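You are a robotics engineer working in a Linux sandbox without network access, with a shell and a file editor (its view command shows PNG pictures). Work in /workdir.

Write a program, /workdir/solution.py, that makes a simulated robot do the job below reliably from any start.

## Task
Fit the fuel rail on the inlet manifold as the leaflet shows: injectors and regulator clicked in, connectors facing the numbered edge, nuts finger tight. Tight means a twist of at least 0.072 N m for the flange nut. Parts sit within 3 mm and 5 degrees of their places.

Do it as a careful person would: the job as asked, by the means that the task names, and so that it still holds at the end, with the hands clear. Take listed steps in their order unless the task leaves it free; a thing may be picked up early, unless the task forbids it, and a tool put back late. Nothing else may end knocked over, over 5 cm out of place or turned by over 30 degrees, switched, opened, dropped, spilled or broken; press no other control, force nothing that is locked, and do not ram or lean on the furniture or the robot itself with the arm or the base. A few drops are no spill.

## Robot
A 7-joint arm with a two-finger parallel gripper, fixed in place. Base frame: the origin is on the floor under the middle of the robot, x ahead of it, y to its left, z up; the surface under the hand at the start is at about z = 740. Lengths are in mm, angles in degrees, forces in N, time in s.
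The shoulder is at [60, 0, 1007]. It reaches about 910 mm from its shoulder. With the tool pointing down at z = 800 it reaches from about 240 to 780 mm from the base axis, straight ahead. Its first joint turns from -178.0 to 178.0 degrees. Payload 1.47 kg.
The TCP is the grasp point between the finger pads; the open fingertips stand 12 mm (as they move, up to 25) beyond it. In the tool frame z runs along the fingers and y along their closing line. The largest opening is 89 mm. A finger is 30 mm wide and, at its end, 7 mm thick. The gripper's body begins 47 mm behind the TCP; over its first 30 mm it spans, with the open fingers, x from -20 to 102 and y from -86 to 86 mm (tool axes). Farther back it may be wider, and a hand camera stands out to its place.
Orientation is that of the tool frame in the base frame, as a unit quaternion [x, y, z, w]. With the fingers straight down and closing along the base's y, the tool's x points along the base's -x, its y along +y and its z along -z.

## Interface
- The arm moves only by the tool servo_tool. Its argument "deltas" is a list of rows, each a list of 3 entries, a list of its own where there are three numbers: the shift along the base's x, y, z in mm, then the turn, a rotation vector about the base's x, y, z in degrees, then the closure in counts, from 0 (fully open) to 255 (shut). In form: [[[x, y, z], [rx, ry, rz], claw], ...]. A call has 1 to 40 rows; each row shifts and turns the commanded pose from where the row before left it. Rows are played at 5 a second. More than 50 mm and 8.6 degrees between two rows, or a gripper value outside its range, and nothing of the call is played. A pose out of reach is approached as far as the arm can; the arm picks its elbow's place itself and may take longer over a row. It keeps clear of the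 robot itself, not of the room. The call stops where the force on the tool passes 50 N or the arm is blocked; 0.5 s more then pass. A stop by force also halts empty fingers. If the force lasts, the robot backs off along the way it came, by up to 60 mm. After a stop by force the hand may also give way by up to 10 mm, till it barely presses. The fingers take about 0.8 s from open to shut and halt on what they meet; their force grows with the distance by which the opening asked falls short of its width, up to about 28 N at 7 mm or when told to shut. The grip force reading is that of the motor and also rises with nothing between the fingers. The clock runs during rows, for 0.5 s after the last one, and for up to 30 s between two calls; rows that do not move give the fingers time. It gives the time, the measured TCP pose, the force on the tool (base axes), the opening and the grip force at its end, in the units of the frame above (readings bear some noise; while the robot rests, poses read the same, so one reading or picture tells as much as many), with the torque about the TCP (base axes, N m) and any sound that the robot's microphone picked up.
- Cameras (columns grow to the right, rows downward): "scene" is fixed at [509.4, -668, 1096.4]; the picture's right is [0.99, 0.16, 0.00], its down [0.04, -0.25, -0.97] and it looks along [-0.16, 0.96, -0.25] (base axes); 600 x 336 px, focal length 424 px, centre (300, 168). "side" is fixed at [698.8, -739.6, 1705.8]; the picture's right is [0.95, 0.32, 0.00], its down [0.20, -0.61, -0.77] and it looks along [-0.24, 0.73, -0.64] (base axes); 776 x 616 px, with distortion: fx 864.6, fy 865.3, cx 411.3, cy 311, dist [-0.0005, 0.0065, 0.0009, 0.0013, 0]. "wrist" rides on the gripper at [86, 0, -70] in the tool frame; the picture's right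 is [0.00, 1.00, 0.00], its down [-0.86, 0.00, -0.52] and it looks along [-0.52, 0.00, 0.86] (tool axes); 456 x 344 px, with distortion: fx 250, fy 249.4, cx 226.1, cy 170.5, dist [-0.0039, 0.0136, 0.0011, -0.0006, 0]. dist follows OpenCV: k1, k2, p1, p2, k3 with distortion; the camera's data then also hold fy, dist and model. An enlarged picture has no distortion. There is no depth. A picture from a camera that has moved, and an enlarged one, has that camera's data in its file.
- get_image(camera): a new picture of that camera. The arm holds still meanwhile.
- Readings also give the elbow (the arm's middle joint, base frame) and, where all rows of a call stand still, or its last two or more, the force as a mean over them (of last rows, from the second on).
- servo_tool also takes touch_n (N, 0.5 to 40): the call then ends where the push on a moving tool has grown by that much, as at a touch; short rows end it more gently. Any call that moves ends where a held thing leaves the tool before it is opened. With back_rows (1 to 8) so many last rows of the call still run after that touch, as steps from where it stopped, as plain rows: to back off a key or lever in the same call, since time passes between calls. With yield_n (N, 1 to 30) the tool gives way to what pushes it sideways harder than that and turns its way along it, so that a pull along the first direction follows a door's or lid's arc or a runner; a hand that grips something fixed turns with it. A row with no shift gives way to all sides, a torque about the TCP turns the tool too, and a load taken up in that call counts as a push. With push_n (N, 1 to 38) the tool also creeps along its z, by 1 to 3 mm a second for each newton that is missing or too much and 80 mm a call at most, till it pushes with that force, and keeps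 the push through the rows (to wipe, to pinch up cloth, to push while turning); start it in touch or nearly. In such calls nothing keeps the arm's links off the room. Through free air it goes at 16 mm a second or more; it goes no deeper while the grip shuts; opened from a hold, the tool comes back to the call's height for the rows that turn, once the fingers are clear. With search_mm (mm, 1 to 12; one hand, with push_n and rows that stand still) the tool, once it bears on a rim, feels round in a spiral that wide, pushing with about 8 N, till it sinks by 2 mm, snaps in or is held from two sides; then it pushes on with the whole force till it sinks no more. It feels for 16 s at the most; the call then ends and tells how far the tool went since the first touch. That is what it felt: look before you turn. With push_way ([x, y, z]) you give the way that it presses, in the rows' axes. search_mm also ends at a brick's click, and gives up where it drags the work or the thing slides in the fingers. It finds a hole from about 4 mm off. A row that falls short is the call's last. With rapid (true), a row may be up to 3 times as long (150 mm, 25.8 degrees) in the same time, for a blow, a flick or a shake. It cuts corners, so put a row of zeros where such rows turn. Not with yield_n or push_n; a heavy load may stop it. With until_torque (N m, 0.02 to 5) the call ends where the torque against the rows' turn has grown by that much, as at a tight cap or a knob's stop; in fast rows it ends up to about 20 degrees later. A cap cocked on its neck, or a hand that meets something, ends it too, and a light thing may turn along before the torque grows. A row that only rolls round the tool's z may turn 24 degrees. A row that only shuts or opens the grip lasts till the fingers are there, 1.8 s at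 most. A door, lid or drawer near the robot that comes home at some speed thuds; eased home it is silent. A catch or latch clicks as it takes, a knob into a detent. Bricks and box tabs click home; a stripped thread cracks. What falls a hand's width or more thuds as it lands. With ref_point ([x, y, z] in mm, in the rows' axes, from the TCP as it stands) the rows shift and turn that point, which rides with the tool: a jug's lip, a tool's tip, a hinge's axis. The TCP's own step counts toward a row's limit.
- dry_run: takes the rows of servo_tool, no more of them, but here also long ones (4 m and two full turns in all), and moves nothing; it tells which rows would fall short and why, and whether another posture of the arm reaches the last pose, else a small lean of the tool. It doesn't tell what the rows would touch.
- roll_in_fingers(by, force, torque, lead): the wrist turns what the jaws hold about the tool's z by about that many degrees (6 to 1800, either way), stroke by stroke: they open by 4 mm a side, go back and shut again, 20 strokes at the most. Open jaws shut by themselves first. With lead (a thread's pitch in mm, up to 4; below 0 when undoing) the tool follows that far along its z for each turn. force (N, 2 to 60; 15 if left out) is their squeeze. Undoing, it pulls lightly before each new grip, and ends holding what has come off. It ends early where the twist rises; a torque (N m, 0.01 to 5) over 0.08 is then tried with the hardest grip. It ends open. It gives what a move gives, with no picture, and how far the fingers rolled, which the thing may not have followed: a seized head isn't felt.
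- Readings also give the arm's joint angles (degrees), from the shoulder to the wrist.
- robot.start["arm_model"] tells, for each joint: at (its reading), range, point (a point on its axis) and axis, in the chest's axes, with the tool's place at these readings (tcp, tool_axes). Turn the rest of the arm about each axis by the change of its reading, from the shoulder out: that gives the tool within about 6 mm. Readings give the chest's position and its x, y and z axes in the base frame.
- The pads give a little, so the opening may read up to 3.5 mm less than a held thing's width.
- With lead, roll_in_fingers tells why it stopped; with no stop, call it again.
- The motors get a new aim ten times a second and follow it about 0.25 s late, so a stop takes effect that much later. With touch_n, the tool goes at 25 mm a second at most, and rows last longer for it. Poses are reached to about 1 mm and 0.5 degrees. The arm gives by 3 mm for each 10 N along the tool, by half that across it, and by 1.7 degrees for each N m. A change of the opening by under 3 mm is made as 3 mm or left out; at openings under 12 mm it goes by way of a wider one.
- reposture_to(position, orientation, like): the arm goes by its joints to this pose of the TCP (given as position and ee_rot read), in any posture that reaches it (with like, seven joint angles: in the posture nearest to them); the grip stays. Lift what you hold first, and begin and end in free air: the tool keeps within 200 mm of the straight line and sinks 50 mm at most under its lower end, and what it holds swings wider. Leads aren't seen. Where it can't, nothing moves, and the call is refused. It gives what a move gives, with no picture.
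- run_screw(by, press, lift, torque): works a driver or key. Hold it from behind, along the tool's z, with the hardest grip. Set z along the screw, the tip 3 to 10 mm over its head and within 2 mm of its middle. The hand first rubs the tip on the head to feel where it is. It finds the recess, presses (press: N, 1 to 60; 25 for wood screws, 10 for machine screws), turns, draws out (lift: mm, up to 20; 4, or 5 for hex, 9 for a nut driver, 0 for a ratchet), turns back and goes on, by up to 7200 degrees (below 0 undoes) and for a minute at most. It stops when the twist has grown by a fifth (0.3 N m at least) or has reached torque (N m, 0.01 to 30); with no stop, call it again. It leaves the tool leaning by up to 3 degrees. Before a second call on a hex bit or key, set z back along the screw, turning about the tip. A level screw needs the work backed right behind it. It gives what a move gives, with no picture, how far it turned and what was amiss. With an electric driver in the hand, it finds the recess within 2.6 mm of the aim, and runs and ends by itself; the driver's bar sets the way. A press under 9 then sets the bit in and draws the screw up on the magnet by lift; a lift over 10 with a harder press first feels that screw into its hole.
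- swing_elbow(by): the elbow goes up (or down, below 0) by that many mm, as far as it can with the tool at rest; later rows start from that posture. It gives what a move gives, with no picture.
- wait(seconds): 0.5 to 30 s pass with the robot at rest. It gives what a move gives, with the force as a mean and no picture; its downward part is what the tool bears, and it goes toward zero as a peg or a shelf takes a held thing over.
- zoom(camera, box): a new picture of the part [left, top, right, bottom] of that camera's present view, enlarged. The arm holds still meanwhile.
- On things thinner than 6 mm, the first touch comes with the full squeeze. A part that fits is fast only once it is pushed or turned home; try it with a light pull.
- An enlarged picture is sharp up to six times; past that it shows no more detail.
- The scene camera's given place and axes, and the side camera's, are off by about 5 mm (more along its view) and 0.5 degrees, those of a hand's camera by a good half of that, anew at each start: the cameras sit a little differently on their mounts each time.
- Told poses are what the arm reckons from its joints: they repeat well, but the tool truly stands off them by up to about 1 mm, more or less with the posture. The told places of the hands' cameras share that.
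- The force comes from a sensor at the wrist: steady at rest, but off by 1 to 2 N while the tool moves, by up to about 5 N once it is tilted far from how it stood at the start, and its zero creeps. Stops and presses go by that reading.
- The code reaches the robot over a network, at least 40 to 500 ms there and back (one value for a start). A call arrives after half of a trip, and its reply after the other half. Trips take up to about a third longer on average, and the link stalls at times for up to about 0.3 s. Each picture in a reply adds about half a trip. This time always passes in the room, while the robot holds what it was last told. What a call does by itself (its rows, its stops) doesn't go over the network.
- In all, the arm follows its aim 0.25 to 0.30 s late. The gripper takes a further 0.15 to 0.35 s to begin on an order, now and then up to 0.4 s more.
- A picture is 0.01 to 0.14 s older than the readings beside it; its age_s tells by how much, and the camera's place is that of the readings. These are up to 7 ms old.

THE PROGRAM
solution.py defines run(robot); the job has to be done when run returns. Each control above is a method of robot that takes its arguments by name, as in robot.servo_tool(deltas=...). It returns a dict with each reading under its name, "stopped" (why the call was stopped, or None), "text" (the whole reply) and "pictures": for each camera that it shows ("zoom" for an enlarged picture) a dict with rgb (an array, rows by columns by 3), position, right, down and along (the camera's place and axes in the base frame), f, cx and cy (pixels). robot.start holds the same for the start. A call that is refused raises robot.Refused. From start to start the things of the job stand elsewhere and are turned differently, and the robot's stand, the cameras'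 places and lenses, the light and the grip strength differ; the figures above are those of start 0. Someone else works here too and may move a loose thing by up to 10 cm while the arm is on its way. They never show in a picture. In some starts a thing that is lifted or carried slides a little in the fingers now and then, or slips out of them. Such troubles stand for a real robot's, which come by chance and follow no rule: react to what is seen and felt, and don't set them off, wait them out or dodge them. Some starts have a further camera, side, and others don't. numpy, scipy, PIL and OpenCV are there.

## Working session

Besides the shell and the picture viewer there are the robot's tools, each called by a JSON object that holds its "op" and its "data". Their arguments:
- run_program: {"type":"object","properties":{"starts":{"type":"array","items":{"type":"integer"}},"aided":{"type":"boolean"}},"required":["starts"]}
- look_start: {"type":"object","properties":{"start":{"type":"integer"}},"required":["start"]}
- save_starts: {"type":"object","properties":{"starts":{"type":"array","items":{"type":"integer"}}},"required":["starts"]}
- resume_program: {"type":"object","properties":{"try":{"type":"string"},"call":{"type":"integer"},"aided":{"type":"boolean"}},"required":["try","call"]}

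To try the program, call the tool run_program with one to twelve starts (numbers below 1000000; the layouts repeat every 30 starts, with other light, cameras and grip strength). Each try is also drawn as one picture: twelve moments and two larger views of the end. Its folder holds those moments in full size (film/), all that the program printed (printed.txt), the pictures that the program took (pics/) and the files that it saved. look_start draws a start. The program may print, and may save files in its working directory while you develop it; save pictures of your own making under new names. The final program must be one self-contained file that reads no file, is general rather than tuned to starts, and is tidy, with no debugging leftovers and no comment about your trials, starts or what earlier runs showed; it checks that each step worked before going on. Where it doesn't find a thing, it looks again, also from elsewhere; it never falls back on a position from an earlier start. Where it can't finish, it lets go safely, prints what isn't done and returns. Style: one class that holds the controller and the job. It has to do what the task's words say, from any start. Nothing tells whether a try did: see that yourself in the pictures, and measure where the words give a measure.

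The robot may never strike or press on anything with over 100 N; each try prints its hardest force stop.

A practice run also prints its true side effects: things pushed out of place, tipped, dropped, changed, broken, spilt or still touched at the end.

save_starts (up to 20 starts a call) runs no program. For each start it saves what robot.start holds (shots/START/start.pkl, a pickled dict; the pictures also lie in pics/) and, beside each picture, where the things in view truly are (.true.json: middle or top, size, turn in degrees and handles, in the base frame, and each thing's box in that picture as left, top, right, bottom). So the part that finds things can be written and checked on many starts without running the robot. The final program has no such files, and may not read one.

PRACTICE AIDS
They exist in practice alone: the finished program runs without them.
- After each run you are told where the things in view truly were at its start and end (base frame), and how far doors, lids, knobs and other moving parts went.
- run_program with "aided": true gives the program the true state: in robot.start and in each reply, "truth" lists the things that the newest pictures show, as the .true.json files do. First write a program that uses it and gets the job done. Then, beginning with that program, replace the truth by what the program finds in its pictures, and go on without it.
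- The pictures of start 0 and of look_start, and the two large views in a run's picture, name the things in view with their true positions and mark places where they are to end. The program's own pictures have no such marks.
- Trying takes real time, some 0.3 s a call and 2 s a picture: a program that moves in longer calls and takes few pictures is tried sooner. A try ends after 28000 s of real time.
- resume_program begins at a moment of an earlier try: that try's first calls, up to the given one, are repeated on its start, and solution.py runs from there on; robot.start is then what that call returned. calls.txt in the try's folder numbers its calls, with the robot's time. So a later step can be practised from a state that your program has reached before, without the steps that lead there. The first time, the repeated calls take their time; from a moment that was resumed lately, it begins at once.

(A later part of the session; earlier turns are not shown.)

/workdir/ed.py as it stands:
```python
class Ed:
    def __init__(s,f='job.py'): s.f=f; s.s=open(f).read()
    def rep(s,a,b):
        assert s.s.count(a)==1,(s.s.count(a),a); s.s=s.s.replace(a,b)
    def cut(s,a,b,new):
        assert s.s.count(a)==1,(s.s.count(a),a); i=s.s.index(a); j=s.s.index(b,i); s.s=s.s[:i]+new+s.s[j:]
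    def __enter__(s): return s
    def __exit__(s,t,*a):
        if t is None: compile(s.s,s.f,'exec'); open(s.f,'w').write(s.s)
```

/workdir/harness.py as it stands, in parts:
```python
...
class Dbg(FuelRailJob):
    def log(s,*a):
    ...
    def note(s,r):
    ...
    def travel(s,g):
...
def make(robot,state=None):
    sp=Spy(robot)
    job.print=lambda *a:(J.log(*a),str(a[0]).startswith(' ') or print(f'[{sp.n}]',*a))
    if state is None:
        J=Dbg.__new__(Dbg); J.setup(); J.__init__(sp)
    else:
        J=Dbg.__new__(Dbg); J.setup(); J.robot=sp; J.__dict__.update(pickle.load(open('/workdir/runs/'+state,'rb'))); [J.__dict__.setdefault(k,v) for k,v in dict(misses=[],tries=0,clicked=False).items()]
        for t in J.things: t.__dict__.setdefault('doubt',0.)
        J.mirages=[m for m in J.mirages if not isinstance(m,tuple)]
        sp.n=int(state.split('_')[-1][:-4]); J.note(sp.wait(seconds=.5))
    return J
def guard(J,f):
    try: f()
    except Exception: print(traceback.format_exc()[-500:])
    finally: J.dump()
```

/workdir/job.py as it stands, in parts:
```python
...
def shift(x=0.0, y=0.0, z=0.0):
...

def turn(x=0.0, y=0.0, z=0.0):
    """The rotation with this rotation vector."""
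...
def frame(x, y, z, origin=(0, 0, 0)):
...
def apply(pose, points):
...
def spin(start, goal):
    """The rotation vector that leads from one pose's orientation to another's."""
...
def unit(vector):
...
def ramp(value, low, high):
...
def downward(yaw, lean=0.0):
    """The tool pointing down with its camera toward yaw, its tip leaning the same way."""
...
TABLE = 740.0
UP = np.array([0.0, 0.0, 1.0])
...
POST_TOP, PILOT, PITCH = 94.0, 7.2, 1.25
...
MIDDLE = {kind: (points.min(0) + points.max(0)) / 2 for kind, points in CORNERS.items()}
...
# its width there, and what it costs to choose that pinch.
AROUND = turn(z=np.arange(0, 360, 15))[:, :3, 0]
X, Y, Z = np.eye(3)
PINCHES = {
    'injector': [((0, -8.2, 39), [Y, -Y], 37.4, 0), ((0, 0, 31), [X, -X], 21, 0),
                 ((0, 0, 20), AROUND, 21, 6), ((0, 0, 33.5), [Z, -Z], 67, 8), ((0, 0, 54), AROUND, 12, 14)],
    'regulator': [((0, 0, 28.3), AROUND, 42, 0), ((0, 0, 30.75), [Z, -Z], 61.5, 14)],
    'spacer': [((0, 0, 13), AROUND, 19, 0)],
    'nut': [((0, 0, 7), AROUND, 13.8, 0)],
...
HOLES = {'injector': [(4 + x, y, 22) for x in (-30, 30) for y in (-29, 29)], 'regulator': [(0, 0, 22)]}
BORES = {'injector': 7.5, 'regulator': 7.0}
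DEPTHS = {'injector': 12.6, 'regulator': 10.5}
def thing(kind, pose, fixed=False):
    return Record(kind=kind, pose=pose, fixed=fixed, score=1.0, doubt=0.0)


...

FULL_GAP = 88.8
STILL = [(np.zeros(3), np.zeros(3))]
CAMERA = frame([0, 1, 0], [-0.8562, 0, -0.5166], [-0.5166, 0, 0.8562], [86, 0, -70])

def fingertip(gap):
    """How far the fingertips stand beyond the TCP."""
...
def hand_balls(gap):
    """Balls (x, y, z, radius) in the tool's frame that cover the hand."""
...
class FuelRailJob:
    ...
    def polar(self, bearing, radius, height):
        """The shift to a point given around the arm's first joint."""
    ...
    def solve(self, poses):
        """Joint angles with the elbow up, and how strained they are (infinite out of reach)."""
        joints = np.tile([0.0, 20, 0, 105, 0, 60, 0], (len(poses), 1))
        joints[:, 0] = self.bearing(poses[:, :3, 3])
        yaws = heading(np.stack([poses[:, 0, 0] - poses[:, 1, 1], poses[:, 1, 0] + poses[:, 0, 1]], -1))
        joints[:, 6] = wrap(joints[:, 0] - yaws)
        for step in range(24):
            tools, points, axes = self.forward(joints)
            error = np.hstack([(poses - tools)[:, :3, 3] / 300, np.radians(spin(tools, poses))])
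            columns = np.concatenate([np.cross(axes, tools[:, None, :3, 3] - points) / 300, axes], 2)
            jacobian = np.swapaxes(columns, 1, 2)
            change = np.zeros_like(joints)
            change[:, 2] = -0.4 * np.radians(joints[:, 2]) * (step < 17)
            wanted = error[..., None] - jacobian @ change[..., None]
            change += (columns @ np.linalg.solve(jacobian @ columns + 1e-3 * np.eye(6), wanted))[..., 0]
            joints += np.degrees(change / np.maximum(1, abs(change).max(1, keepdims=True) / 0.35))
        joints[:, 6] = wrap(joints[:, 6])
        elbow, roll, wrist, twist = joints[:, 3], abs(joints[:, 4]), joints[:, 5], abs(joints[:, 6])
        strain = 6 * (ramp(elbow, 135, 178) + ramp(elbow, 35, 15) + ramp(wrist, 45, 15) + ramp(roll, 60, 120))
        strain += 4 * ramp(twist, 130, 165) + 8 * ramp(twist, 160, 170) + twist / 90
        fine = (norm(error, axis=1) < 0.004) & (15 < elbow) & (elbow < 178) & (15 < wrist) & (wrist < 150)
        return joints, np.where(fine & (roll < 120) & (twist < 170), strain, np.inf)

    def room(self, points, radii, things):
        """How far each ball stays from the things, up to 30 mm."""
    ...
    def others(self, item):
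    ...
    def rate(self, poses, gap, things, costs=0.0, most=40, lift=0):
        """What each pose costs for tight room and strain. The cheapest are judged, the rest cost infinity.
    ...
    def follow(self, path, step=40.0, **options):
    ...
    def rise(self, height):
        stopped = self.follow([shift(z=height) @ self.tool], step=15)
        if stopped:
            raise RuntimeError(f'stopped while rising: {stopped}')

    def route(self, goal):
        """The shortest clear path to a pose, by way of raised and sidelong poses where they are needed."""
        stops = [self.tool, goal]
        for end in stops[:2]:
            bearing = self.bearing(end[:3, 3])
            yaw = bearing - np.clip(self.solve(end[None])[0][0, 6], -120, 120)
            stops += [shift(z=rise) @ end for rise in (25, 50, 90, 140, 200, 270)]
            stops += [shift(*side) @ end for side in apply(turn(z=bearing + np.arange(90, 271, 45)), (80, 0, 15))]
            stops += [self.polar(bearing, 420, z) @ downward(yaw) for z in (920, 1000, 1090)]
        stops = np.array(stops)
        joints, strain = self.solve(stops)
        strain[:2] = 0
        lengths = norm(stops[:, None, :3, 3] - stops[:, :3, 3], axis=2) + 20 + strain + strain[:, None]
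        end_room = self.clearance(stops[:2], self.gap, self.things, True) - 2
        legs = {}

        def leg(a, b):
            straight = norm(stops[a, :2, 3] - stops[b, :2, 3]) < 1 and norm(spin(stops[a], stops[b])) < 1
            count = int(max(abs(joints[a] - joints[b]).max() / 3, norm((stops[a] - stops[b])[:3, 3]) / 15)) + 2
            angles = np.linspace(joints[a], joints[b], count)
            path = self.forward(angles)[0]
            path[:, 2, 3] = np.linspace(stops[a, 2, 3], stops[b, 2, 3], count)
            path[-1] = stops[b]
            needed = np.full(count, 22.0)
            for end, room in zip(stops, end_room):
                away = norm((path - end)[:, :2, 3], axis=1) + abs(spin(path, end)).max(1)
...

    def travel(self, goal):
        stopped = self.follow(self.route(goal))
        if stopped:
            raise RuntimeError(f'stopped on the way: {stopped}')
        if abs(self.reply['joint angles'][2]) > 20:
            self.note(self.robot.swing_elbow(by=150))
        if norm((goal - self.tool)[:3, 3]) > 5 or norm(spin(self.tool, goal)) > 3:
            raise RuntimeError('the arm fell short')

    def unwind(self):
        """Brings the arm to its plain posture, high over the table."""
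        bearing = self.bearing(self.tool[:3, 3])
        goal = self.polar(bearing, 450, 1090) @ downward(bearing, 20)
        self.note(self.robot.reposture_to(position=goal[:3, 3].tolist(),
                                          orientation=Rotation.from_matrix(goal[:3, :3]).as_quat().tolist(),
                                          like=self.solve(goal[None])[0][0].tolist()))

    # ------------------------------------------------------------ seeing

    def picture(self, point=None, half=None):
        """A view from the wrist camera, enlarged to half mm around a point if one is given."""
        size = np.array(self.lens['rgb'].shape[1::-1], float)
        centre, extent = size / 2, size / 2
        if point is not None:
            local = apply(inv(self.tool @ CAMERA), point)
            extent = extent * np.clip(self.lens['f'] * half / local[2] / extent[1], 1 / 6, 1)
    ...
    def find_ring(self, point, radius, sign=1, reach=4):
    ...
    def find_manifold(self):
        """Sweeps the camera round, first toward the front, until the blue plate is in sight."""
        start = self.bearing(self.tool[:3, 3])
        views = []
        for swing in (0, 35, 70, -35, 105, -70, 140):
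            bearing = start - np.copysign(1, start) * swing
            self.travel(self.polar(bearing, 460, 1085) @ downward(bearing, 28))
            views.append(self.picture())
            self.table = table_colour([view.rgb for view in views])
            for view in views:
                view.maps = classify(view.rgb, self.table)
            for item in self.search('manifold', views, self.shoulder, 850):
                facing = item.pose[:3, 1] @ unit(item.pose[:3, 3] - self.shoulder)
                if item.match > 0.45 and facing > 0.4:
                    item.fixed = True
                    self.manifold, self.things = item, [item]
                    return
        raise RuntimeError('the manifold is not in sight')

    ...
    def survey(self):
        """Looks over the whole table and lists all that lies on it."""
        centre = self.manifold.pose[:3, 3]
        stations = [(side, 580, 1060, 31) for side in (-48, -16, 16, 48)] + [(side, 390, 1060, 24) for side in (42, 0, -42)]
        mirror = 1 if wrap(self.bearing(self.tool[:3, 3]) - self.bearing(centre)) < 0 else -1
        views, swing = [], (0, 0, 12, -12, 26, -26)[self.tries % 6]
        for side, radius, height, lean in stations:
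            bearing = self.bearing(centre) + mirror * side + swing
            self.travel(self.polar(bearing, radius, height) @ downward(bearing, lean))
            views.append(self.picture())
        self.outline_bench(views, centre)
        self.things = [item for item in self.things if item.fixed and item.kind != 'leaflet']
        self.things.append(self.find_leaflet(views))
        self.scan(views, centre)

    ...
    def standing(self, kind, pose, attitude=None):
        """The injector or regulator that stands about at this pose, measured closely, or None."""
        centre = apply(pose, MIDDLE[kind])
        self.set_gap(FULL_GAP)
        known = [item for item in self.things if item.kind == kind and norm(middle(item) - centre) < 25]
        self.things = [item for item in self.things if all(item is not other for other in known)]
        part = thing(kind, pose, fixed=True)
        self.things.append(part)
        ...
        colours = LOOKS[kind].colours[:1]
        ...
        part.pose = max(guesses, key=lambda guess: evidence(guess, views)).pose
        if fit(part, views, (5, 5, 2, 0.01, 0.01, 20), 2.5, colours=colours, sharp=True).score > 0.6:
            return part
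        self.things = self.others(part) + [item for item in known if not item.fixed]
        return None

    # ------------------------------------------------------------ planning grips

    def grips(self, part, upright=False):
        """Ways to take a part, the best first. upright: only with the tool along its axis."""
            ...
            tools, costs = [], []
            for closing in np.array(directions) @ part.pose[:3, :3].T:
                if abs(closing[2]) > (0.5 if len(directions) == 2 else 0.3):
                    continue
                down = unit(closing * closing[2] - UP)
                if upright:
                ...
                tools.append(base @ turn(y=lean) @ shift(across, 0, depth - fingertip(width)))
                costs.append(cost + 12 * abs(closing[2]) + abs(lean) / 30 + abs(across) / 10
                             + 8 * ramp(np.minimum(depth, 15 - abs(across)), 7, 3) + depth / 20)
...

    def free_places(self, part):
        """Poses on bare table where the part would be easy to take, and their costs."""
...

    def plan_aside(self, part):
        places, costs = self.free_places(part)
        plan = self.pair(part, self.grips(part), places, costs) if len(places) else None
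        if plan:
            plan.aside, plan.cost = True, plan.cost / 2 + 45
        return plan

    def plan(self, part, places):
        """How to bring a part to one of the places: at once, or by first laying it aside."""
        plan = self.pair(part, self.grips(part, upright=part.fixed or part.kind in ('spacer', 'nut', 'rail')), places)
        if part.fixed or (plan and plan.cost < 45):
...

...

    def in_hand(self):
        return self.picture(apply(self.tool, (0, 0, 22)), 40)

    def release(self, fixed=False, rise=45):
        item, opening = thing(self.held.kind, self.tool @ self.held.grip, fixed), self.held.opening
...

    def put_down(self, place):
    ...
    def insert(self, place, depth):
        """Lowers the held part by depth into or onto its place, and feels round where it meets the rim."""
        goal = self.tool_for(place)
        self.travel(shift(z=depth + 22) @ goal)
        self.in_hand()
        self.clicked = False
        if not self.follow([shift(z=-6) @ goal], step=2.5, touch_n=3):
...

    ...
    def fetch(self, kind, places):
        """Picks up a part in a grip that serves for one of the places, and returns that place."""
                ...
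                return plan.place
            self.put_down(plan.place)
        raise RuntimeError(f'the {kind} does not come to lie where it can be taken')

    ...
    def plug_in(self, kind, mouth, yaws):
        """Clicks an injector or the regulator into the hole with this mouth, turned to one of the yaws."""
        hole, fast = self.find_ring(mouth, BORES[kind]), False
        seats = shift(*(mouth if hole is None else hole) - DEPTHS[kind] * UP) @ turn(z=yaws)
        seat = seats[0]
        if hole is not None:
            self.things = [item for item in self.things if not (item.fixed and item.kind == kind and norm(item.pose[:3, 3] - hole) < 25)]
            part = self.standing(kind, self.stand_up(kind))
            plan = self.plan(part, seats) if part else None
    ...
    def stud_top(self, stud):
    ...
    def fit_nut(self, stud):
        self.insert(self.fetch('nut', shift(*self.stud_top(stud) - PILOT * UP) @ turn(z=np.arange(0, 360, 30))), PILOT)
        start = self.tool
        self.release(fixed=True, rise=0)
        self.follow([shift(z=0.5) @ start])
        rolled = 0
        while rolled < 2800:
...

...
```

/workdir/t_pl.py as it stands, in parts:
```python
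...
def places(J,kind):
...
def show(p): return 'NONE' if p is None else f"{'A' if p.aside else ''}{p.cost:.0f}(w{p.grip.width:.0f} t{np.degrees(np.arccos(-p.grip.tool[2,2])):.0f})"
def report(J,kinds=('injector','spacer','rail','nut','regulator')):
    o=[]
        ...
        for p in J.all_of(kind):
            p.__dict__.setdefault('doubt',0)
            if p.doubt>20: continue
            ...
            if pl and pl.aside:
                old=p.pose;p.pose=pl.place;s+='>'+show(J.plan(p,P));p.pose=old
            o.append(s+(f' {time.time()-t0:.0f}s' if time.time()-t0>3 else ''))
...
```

```bash
cd /workdir
python3 - <<'E'
from ed import Ed
with Ed() as e:
    e.rep("""        strain += 4 * ramp(twist, 130, 165) + 8 * ramp(twist, 160, 170) + twist / 90
""","""        strain += 4 * ramp(twist, 130, 165) + 8 * ramp(twist, 160, 170) + twist / 90 + 6 * ramp(swivel, 85, SWIVEL)
""")
    e.rep("elbow, roll, wrist, twist = joints[:, 3], abs(joints[:, 4]), joints[:, 5], abs(joints[:, 6])","swivel, roll, twist = abs(joints[:, [0, 4, 6]].T)\n        elbow, wrist = joints[:, 3], joints[:, 5]")
    e.rep("fine & (roll < 120) & (twist < 170)","fine & (swivel < SWIVEL) & (roll < 120) & (twist < 170)")
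    e.rep("FULL_GAP = 88.8\n","FULL_GAP = 88.8\nSWIVEL = 99  # the first joint's limit, which keeps the arm off the pole on its stand\n")
    e.cut("    def travel(self","    # ------------------------------------------------------------ seeing",'''    def travel(self, goal):
        stopped = self.follow(self.route(goal), step=48)
        if stopped:
            raise RuntimeError(f'stopped on the way: {stopped}')
        swivel, shoulder, drift = self.reply['joint angles'][:3]
        if abs(drift) > (20 if abs(swivel) < 88 else 6) and not self.held:
            if goal[2, 3] > 1000:
                self.reposture(goal)
            elif abs(shoulder) > 12:
                self.note(self.robot.swing_elbow(by=150))
        if norm((goal - self.tool)[:3, 3]) > 5 or norm(spin(self.tool, goal)) > 3:
            raise RuntimeError('the arm fell short')

    def reposture(self, goal):
        """Moves by the joints to a pose, into the plain posture with the elbow up."""
        self.note(self.robot.reposture_to(position=goal[:3, 3].tolist(),
                                          orientation=Rotation.from_matrix(goal[:3, :3]).as_quat().tolist(),
                                          like=self.solve(goal[None])[0][0].tolist()))

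    def unwind(self):
        """Brings the hand high over the table."""
        bearing = np.clip(self.bearing(self.tool[:3, 3]), -80, 80)
        self.reposture(self.polar(bearing, 450, 1090) @ downward(bearing, 20))

''')
    e.rep("""        stopped = self.follow([shift(z=height) @ self.tool], step=15)
        if stopped:
            raise""","""        goal = shift(z=height) @ self.tool
        stopped = self.follow([goal], step=15)
        if stopped and 'blocked' in stopped:
            self.reposture(goal)
        elif stopped:
            raise""")
    e.rep("            bearing = self.bearing(centre) + mirror * side + swing\n","            bearing = np.clip(self.bearing(centre) + mirror * side + swing, 6 - SWIVEL, SWIVEL - 6)\n")
    e.rep("            bearing = start - np.copysign(1, start) * swing\n","            bearing = np.clip(start - np.copysign(1, start) * swing, 6 - SWIVEL, SWIVEL - 6)\n")
    e.rep("(80, 0, 15))]","(100, 0, 10))]")
    e.rep("""+ 20 + strain + strain[:, None]
""","""+ 20 + strain + strain[:, None]
        if self.held:
            loads = apply(inv(self.manifold.pose), apply(stops @ self.held.grip, MIDDLE[self.held.kind]))
            x, y, _ = np.linspace(loads[:, None], loads[None], 20).T
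            lengths *= 1 + 3 * ((abs(x) < 235) & (-45 < y) & (y < 140)).mean(2)
""")
    e.rep("""AROUND = turn(z=np.arange(0, 360, 15))[:, :3, 0]
X, Y, Z = np.eye(3)
""","""AROUND = turn(z=np.arange(0, 360, 15))[:, :3, 0]
NEAR_X, NEAR_Y = (turn(z=np.add.outer((0, 180), (0, -5, 5, -10, 10)).ravel())[:, :3, axis] for axis in (0, 1))
Y, Z = np.eye(3)[1:]
""")
    e.rep("((0, -8.2, 39), [Y, -Y], 37.4, 0), ((0, 0, 31), [X, -X], 21, 0)","((0, -8.2, 39), NEAR_Y, 37.4, 0), ((0, 0, 31), NEAR_X, 21, 0)")
    e.rep("""            for closing in np.array(directions) @ part.pose[:3, :3].T:
                if abs(closing[2]) > (0.5 if len(directions) == 2 else 0.3):
                    continue
""","""            for direction in directions:
                closing = part.pose[:3, :3] @ direction
                skew = 0 if directions is AROUND else np.sort(abs(direction))[1]
                if abs(closing[2]) > (0.3 if directions is AROUND else 0.7) or (upright and skew > 0.01):
                    continue
""")
    e.rep("cost + 12 * abs(closing[2]) +","cost + 12 * abs(closing[2]) + 14 * skew +")
    e.rep("plan.aside, plan.cost = True, plan.cost / 2 + 45","plan.aside, plan.cost = True, plan.cost / 2 + 45 + 30 * part.moves")
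    e.rep("score=1.0, doubt=0.0)","score=1.0, doubt=0.0, moves=0)")
    e.rep("            self.put_down(plan.place)\n","            self.put_down(plan.place).moves = plan.part.moves + 1\n")
    e.rep("BORES = {'injector': 7.5, 'regulator': 7.0}","BORES = {'injector': 7.5, 'regulator': 6.7}")
    e.rep("""sharp=True).score > 0.6:
            return part
""","""sharp=True).score > 0.6:
            part.pose[2, 3] = pose[2, 3]
            return part
""")
    e.rep("""        hole, fast = self.find_ring(mouth, BORES[kind]), False
        seats = shift(*(mouth if hole is None else hole) - DEPTHS[kind] * UP) @ turn(z=yaws)
        seat = seats[0]
        if hole is not None:
            self.things = [item for item in self.things if not (item.fixed and item.kind == kind and norm(item.pose[:3, 3] - hole) < 25)]
""","""        hole, fast = self.find_ring(mouth, 7.5), False
        seats = shift(*(mouth if hole is None else hole) - DEPTHS[kind] * UP) @ turn(z=yaws)
        seat = seats[0]
        if hole is not None or not self.standing(kind, seat):
            self.things = [item for item in self.things if not (item.fixed and item.kind == kind and norm(item.pose[:3, 3] - mouth) < 25)]
""")
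    e.rep("""        self.things = self.others(part)
        self.in_hand()
""","""        self.things = self.others(part)
""")
    e.rep("""        self.travel(shift(z=depth + 22) @ goal)
        self.in_hand()
""","""        self.travel(shift(z=depth + 14) @ goal)
""")
    e.cut("    def in_hand(self):","    def release(","")
    e.rep("""        start = self.tool
        self.release(fixed=True, rise=0)
        self.follow([shift(z=0.5) @ start])
""","""        start = shift(z=seat[2, 3] + 0.3 - (self.tool @ self.held.grip)[2, 3]) @ self.tool
        self.release(fixed=True, rise=0)
        self.follow([start])
""")
    e.rep("""        self.insert(self.fetch('nut', shift(*self.stud_top(stud) - PILOT * UP) @ turn(z=np.arange(0, 360, 30))), PILOT)
""","""        seat = self.fetch('nut', shift(*self.stud_top(stud) - PILOT * UP) @ turn(z=np.arange(0, 360, 30)))
        self.insert(seat, PILOT)
""")
with Ed('harness.py') as e:
    e.rep("t.__dict__.setdefault('doubt',0.)","t.__dict__.setdefault('doubt',0.);t.__dict__.setdefault('moves',0)")
    e.rep("str(a[0]).startswith(' ') or print(f'[{sp.n}]',*a))","str(a[0]).startswith(' ') or print(sp.n,str(a[0]).replace('Trying again: ','').replace('the ','')[:44],end='; '))")
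    e.rep("print(traceback.format_exc()[-500:])","J.log(traceback.format_exc());print(traceback.format_exc()[-150:])")
with Ed('t_pl.py') as e:
    e.rep("p.__dict__.setdefault('doubt',0)","p.__dict__.setdefault('doubt',0);p.__dict__.setdefault('moves',0)")
E
sed -n '/>> fit_nut/,$p' runs/018_start5/log.txt | grep -E "ins " | head -4 | cut -c1-100; python3 t_pl.py 018_start0 018_start1 018_start2 018_start5 015_start12
```

```text
[888 1731s]   ins [ 0.5 -0.4  0.2] [-0.1  0.1  0.1] [0.2, 0.6, 1.3]
[920 1926s]   ins [0.4 0.  5.9] [ 0.1  0.1 -0.3] [-0.3, 0.3, 1.5]
[921 1930s]   ins [-0.1 -0.3  0.2] [-0.3 -0.1 -0.3] [-0.8, 1.0, 6.6]
[1064 2345s]   ins [0.3 0.2 0.4] [ 0.  -0.  -0.1] [0.3, 0.8, 0.4]
018_start0 inj r665 A54(w37 t7)>A53(w37 t22) 9s; inj r425 A56(w21 t7)>14(w37 t50) 8s; inj r551 A57(w37 t9)>14(w37 t50) 8s; inj r406 22(w37 t50); spa r566 10(w19 t0); spa r549 4(w19 t0); rai r366 8(w22 t0); nut r472 11(w14 t0); nut r333 16(w14 t0); reg r435 6(w42 t30)
018_start1 inj r550 A63(w67 t2)>A52(w37 t30) 6s; inj r425 A61(w37 t6)>16(w37 t58) 6s; inj r635 A56(w67 t7)>A55(w21 t1) 7s; inj r287 17(w37 t42); spa r660 6(w19 t0); spa r436 6(w19 t0); rai r350 9(w22 t0); nut r693 8(w14 t0); nut r564 9(w14 t0); reg r558 7(w42 t30)
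018_start2 inj r652 26(w37 t42); inj r341 17(w37 t42); inj r636 A52(w21 t1)>20(w37 t42) 4s; inj r768 A55(w67 t15)>13(w37 t50) 3s; spa r763 A50(w19 t15)>5(w19 t0) 6s; spa r805 A50(w19 t22)>5(w19 t0) 6s; rai r466 6(w22 t0); nut r653 8(w14 t0); nut r360 15(w14 t0); reg r610 28(w42 t58)
018_start5 inj r795 27(w37 t30); inj r593 A63(w21 t14)>A52(w67 t7); inj r529 A56(w21 t30)>11(w37 t58) 4s; inj r599 A71(w21 t15)>19(w21 t58) 4s; spa r405 8(w19 t0); spa r434 7(w19 t0); rai r384 7(w22 t0); nut r698 8(w14 t0); nut r623 17(w14 t0); reg r592 A48(w42 t15)>21(w42 t42) 8s
015_start12 inj r477 A54(w21 t2)>10(w37 t50) 3s; inj r597 18(w37 t50); inj r227 A57(w21 t30)>A52(w21 t4) 3s; inj r325 A53(w21 t30)>25(w21 t58) 8s; spa r327 11(w19 t0); spa r375 17(w19 t0); rai r277 11(w22 t0); nut r431 12(w14 t0); nut r663 8(w14 t0); nut r924 NONE; reg r507 11(w42 t42)
```

```bash
cd /workdir && python3 - <<'E'
from ed import Ed
with Ed() as e:
    e.cut("    def grips(self","    def free_places",'''    def grips(self, part, up, upright):
        """Ways to take a part, the best first.

        up: the direction that is to point up where it is put. upright: only with the tool along that.
        """
        choices = []
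        for point, directions, width, cost in PINCHES[part.kind]:
            centre = apply(part.pose, point)
            tools, costs = [np.empty((0, 4, 4))], [[]]
            for direction in directions:
                closing = part.pose[:3, :3] @ direction
                skew = 0 if directions is AROUND else np.sort(abs(direction))[1]
                if abs(closing[2]) > (0.3 if directions is AROUND else 0.7) or (upright and skew + abs(up @ closing) > 0.02):
                    continue
                down = -up if upright else unit(closing * closing[2] - UP)
                lean, across, depth = np.array(list(product(
                    [0] if upright else (0, -7, 7, -15, 15, -22, 22, -30, 30, -42, 42, -50, 50, -58, 58),
                    [0] if upright else (0, -5, 5, -9, 9), (3.5, 4.5, 6, 9, 13)))).T
                base = frame(np.cross(closing, down), closing, down, centre)
                tools.append(base @ turn(y=lean) @ shift(across, 0, depth - fingertip(width)))
                costs.append(cost + 12 * abs(closing[2]) + 14 * skew + abs(lean) / 30 + abs(across) / 10
                             + 8 * ramp(np.minimum(depth, 15 - abs(across)), 7, 3) + depth / 20)
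            tools, costs = np.concatenate(tools), np.concatenate(costs)
            tilts = np.degrees(np.arccos(np.clip(-tools[:, :3, 2] @ up, -1, 1)))
            tips = [(x, y, fingertip(width)) for x in (-14, 14) for y in (-width / 2 - 7, width / 2 + 7)]
            fine = (tilts < 62) & (apply(tools, tips)[..., 2].min(1) > TABLE + (2.4 if part.kind == 'nut' else 1.8))
            tools, costs = tools[fine], (costs + 6 * ramp(tilts, 35, 60))[fine]
            balls = hand_balls(width)
            costs[self.room(apply(tools, balls[:, :3]), balls[:, 3], [part]).min(1) < -1.9] = np.inf
            for miss in self.misses if len(tools) else ():
                costs += 10 * (norm((tools - miss)[:, :3, 3], axis=1) < 10) * (norm(spin(tools, miss), axis=1) < 20)
            for spare, extra in ((14, 0), (7, 5)):
                rated = self.rate(tools, min(width + spare, FULL_GAP), self.others(part), costs + extra, 200, 40)
                choices += [Record(tool=tools[i], width=width, gap=width + spare, cost=rated[i])
                            for i in np.flatnonzero(np.isfinite(rated))]
        return sorted(choices, key=lambda grip: grip.cost)

    def pair(self, part, places, costs=0.0, upright=False):
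        """The best grip with which the part can also be put at one of these places, or None."""
        best, tried, carry = None, [], places @ inv(part.pose)
        for grip in self.grips(part, carry[0, 2, :3], upright) if len(places) else ():
            if len(tried) == 30 or (best and grip.cost > best.cost - 3):
                break
            if any(norm(spin(grip.tool, other.tool)) < 7 and grip.width == other.width for other in tried):
                continue
            tried.append(grip)
            rated = grip.cost + self.rate(carry @ grip.tool, grip.gap, self.others(part), costs, 10, 45)
            if np.isfinite(rated.min()) and (best is None or rated.min() < best.cost):
                best = Record(part=part, grip=grip, place=places[rated.argmin()], cost=rated.min(), aside=False)
        return best

''')
    e.rep("""        places, costs = self.free_places(part)
        plan = self.pair(part, self.grips(part), places, costs) if len(places) else None
""","""        plan = self.pair(part, *self.free_places(part))
""")
    e.rep("self.pair(part, self.grips(part, upright=part.fixed or part.kind in ('spacer', 'nut', 'rail')), places)","self.pair(part, places, upright=part.fixed or part.kind not in DEPTHS)")
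with Ed('t_pl.py') as e:
    e.rep("old=p.pose;p.pose=pl.place;s+='>'+show(J.plan(p,P));p.pose=old","old=p.pose;p.pose=pl.place;p.moves=1;s+='>'+show(J.plan(p,P));p.pose=old")
E
python3 t_pl.py 018_start0 018_start1 018_start2 018_start5 015_start12 015_start9 | sed -E 's/ (spa|nut|rai) r[0-9]+ [0-9]+\(w[0-9]+ t0\);//g'
```

```text
018_start0 inj r665 A54(w37 t7)>A83(w37 t22) 7s; inj r425 A56(w21 t1)>14(w37 t50) 3s; inj r551 A58(w37 t6)>14(w37 t50) 4s; inj r406 22(w37 t50); reg r435 6(w42 t30)
018_start1 inj r550 A63(w67 t2)>A82(w37 t30); inj r425 A61(w37 t6)>16(w37 t58); inj r635 A56(w67 t7)>A85(w21 t7) 4s; inj r287 17(w37 t42); reg r558 7(w42 t30)
018_start2 inj r652 26(w37 t42); inj r341 17(w37 t42); inj r636 A52(w21 t1)>20(w37 t42); inj r768 A55(w67 t15)>13(w37 t50); spa r763 A50(w19 t15)>5(w19 t0) 6s; spa r805 A50(w19 t22)>5(w19 t0) 5s; reg r610 28(w42 t58)
018_start5 inj r795 27(w37 t30); inj r593 A63(w21 t14)>A82(w67 t7); inj r529 A56(w21 t30)>11(w37 t58); inj r599 A71(w21 t15)>19(w21 t58); reg r592 A49(w42 t22)>21(w42 t42) 4s
015_start12 inj r477 A54(w21 t2)>10(w37 t50); inj r597 18(w37 t50); inj r227 A57(w21 t30)>A82(w21 t4); inj r325 30(w21 t58); nut r924 NONE; reg r507 11(w42 t42)
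015_start9 inj r731 A54(w37 t30)>15(w37 t50) 4s; inj r530 37(w37 t42); inj r710 A64(w67 t1)>10(w37 t58); inj r511 A58(w37 t1)>11(w37 t50); nut r747 NONE; reg r475 20(w42 t30)
```

```bash
cd /workdir && ls && wc -l job.py
```

```text
__pycache__
ba.py
c1.py
c2.py
cam.py
dev.py
dev_full.py
ed.py
g1.py
g2.py
g3.py
g4.py
harness.py
job.py
job_v1.py
job_v2.py
kin.py
lay.py
m1.py
mont.py
pics
runs
sh.py
shots
solution.py
start0
t_cls.py
t_dim.py
t_fit.py
t_fit2.py
t_fit2x.py
t_fit3.py
t_ih.py
t_ih2.py
t_ih3.py
t_pl.py
t_see.py
t_sh.py
t_slip.py
t_sm.py
t_sm2.py
t_st.py
t_sv.py
t_tiny.py
t_tn.py
t_top.py
t_tr.py
v
vw.py
1371 job.py
```

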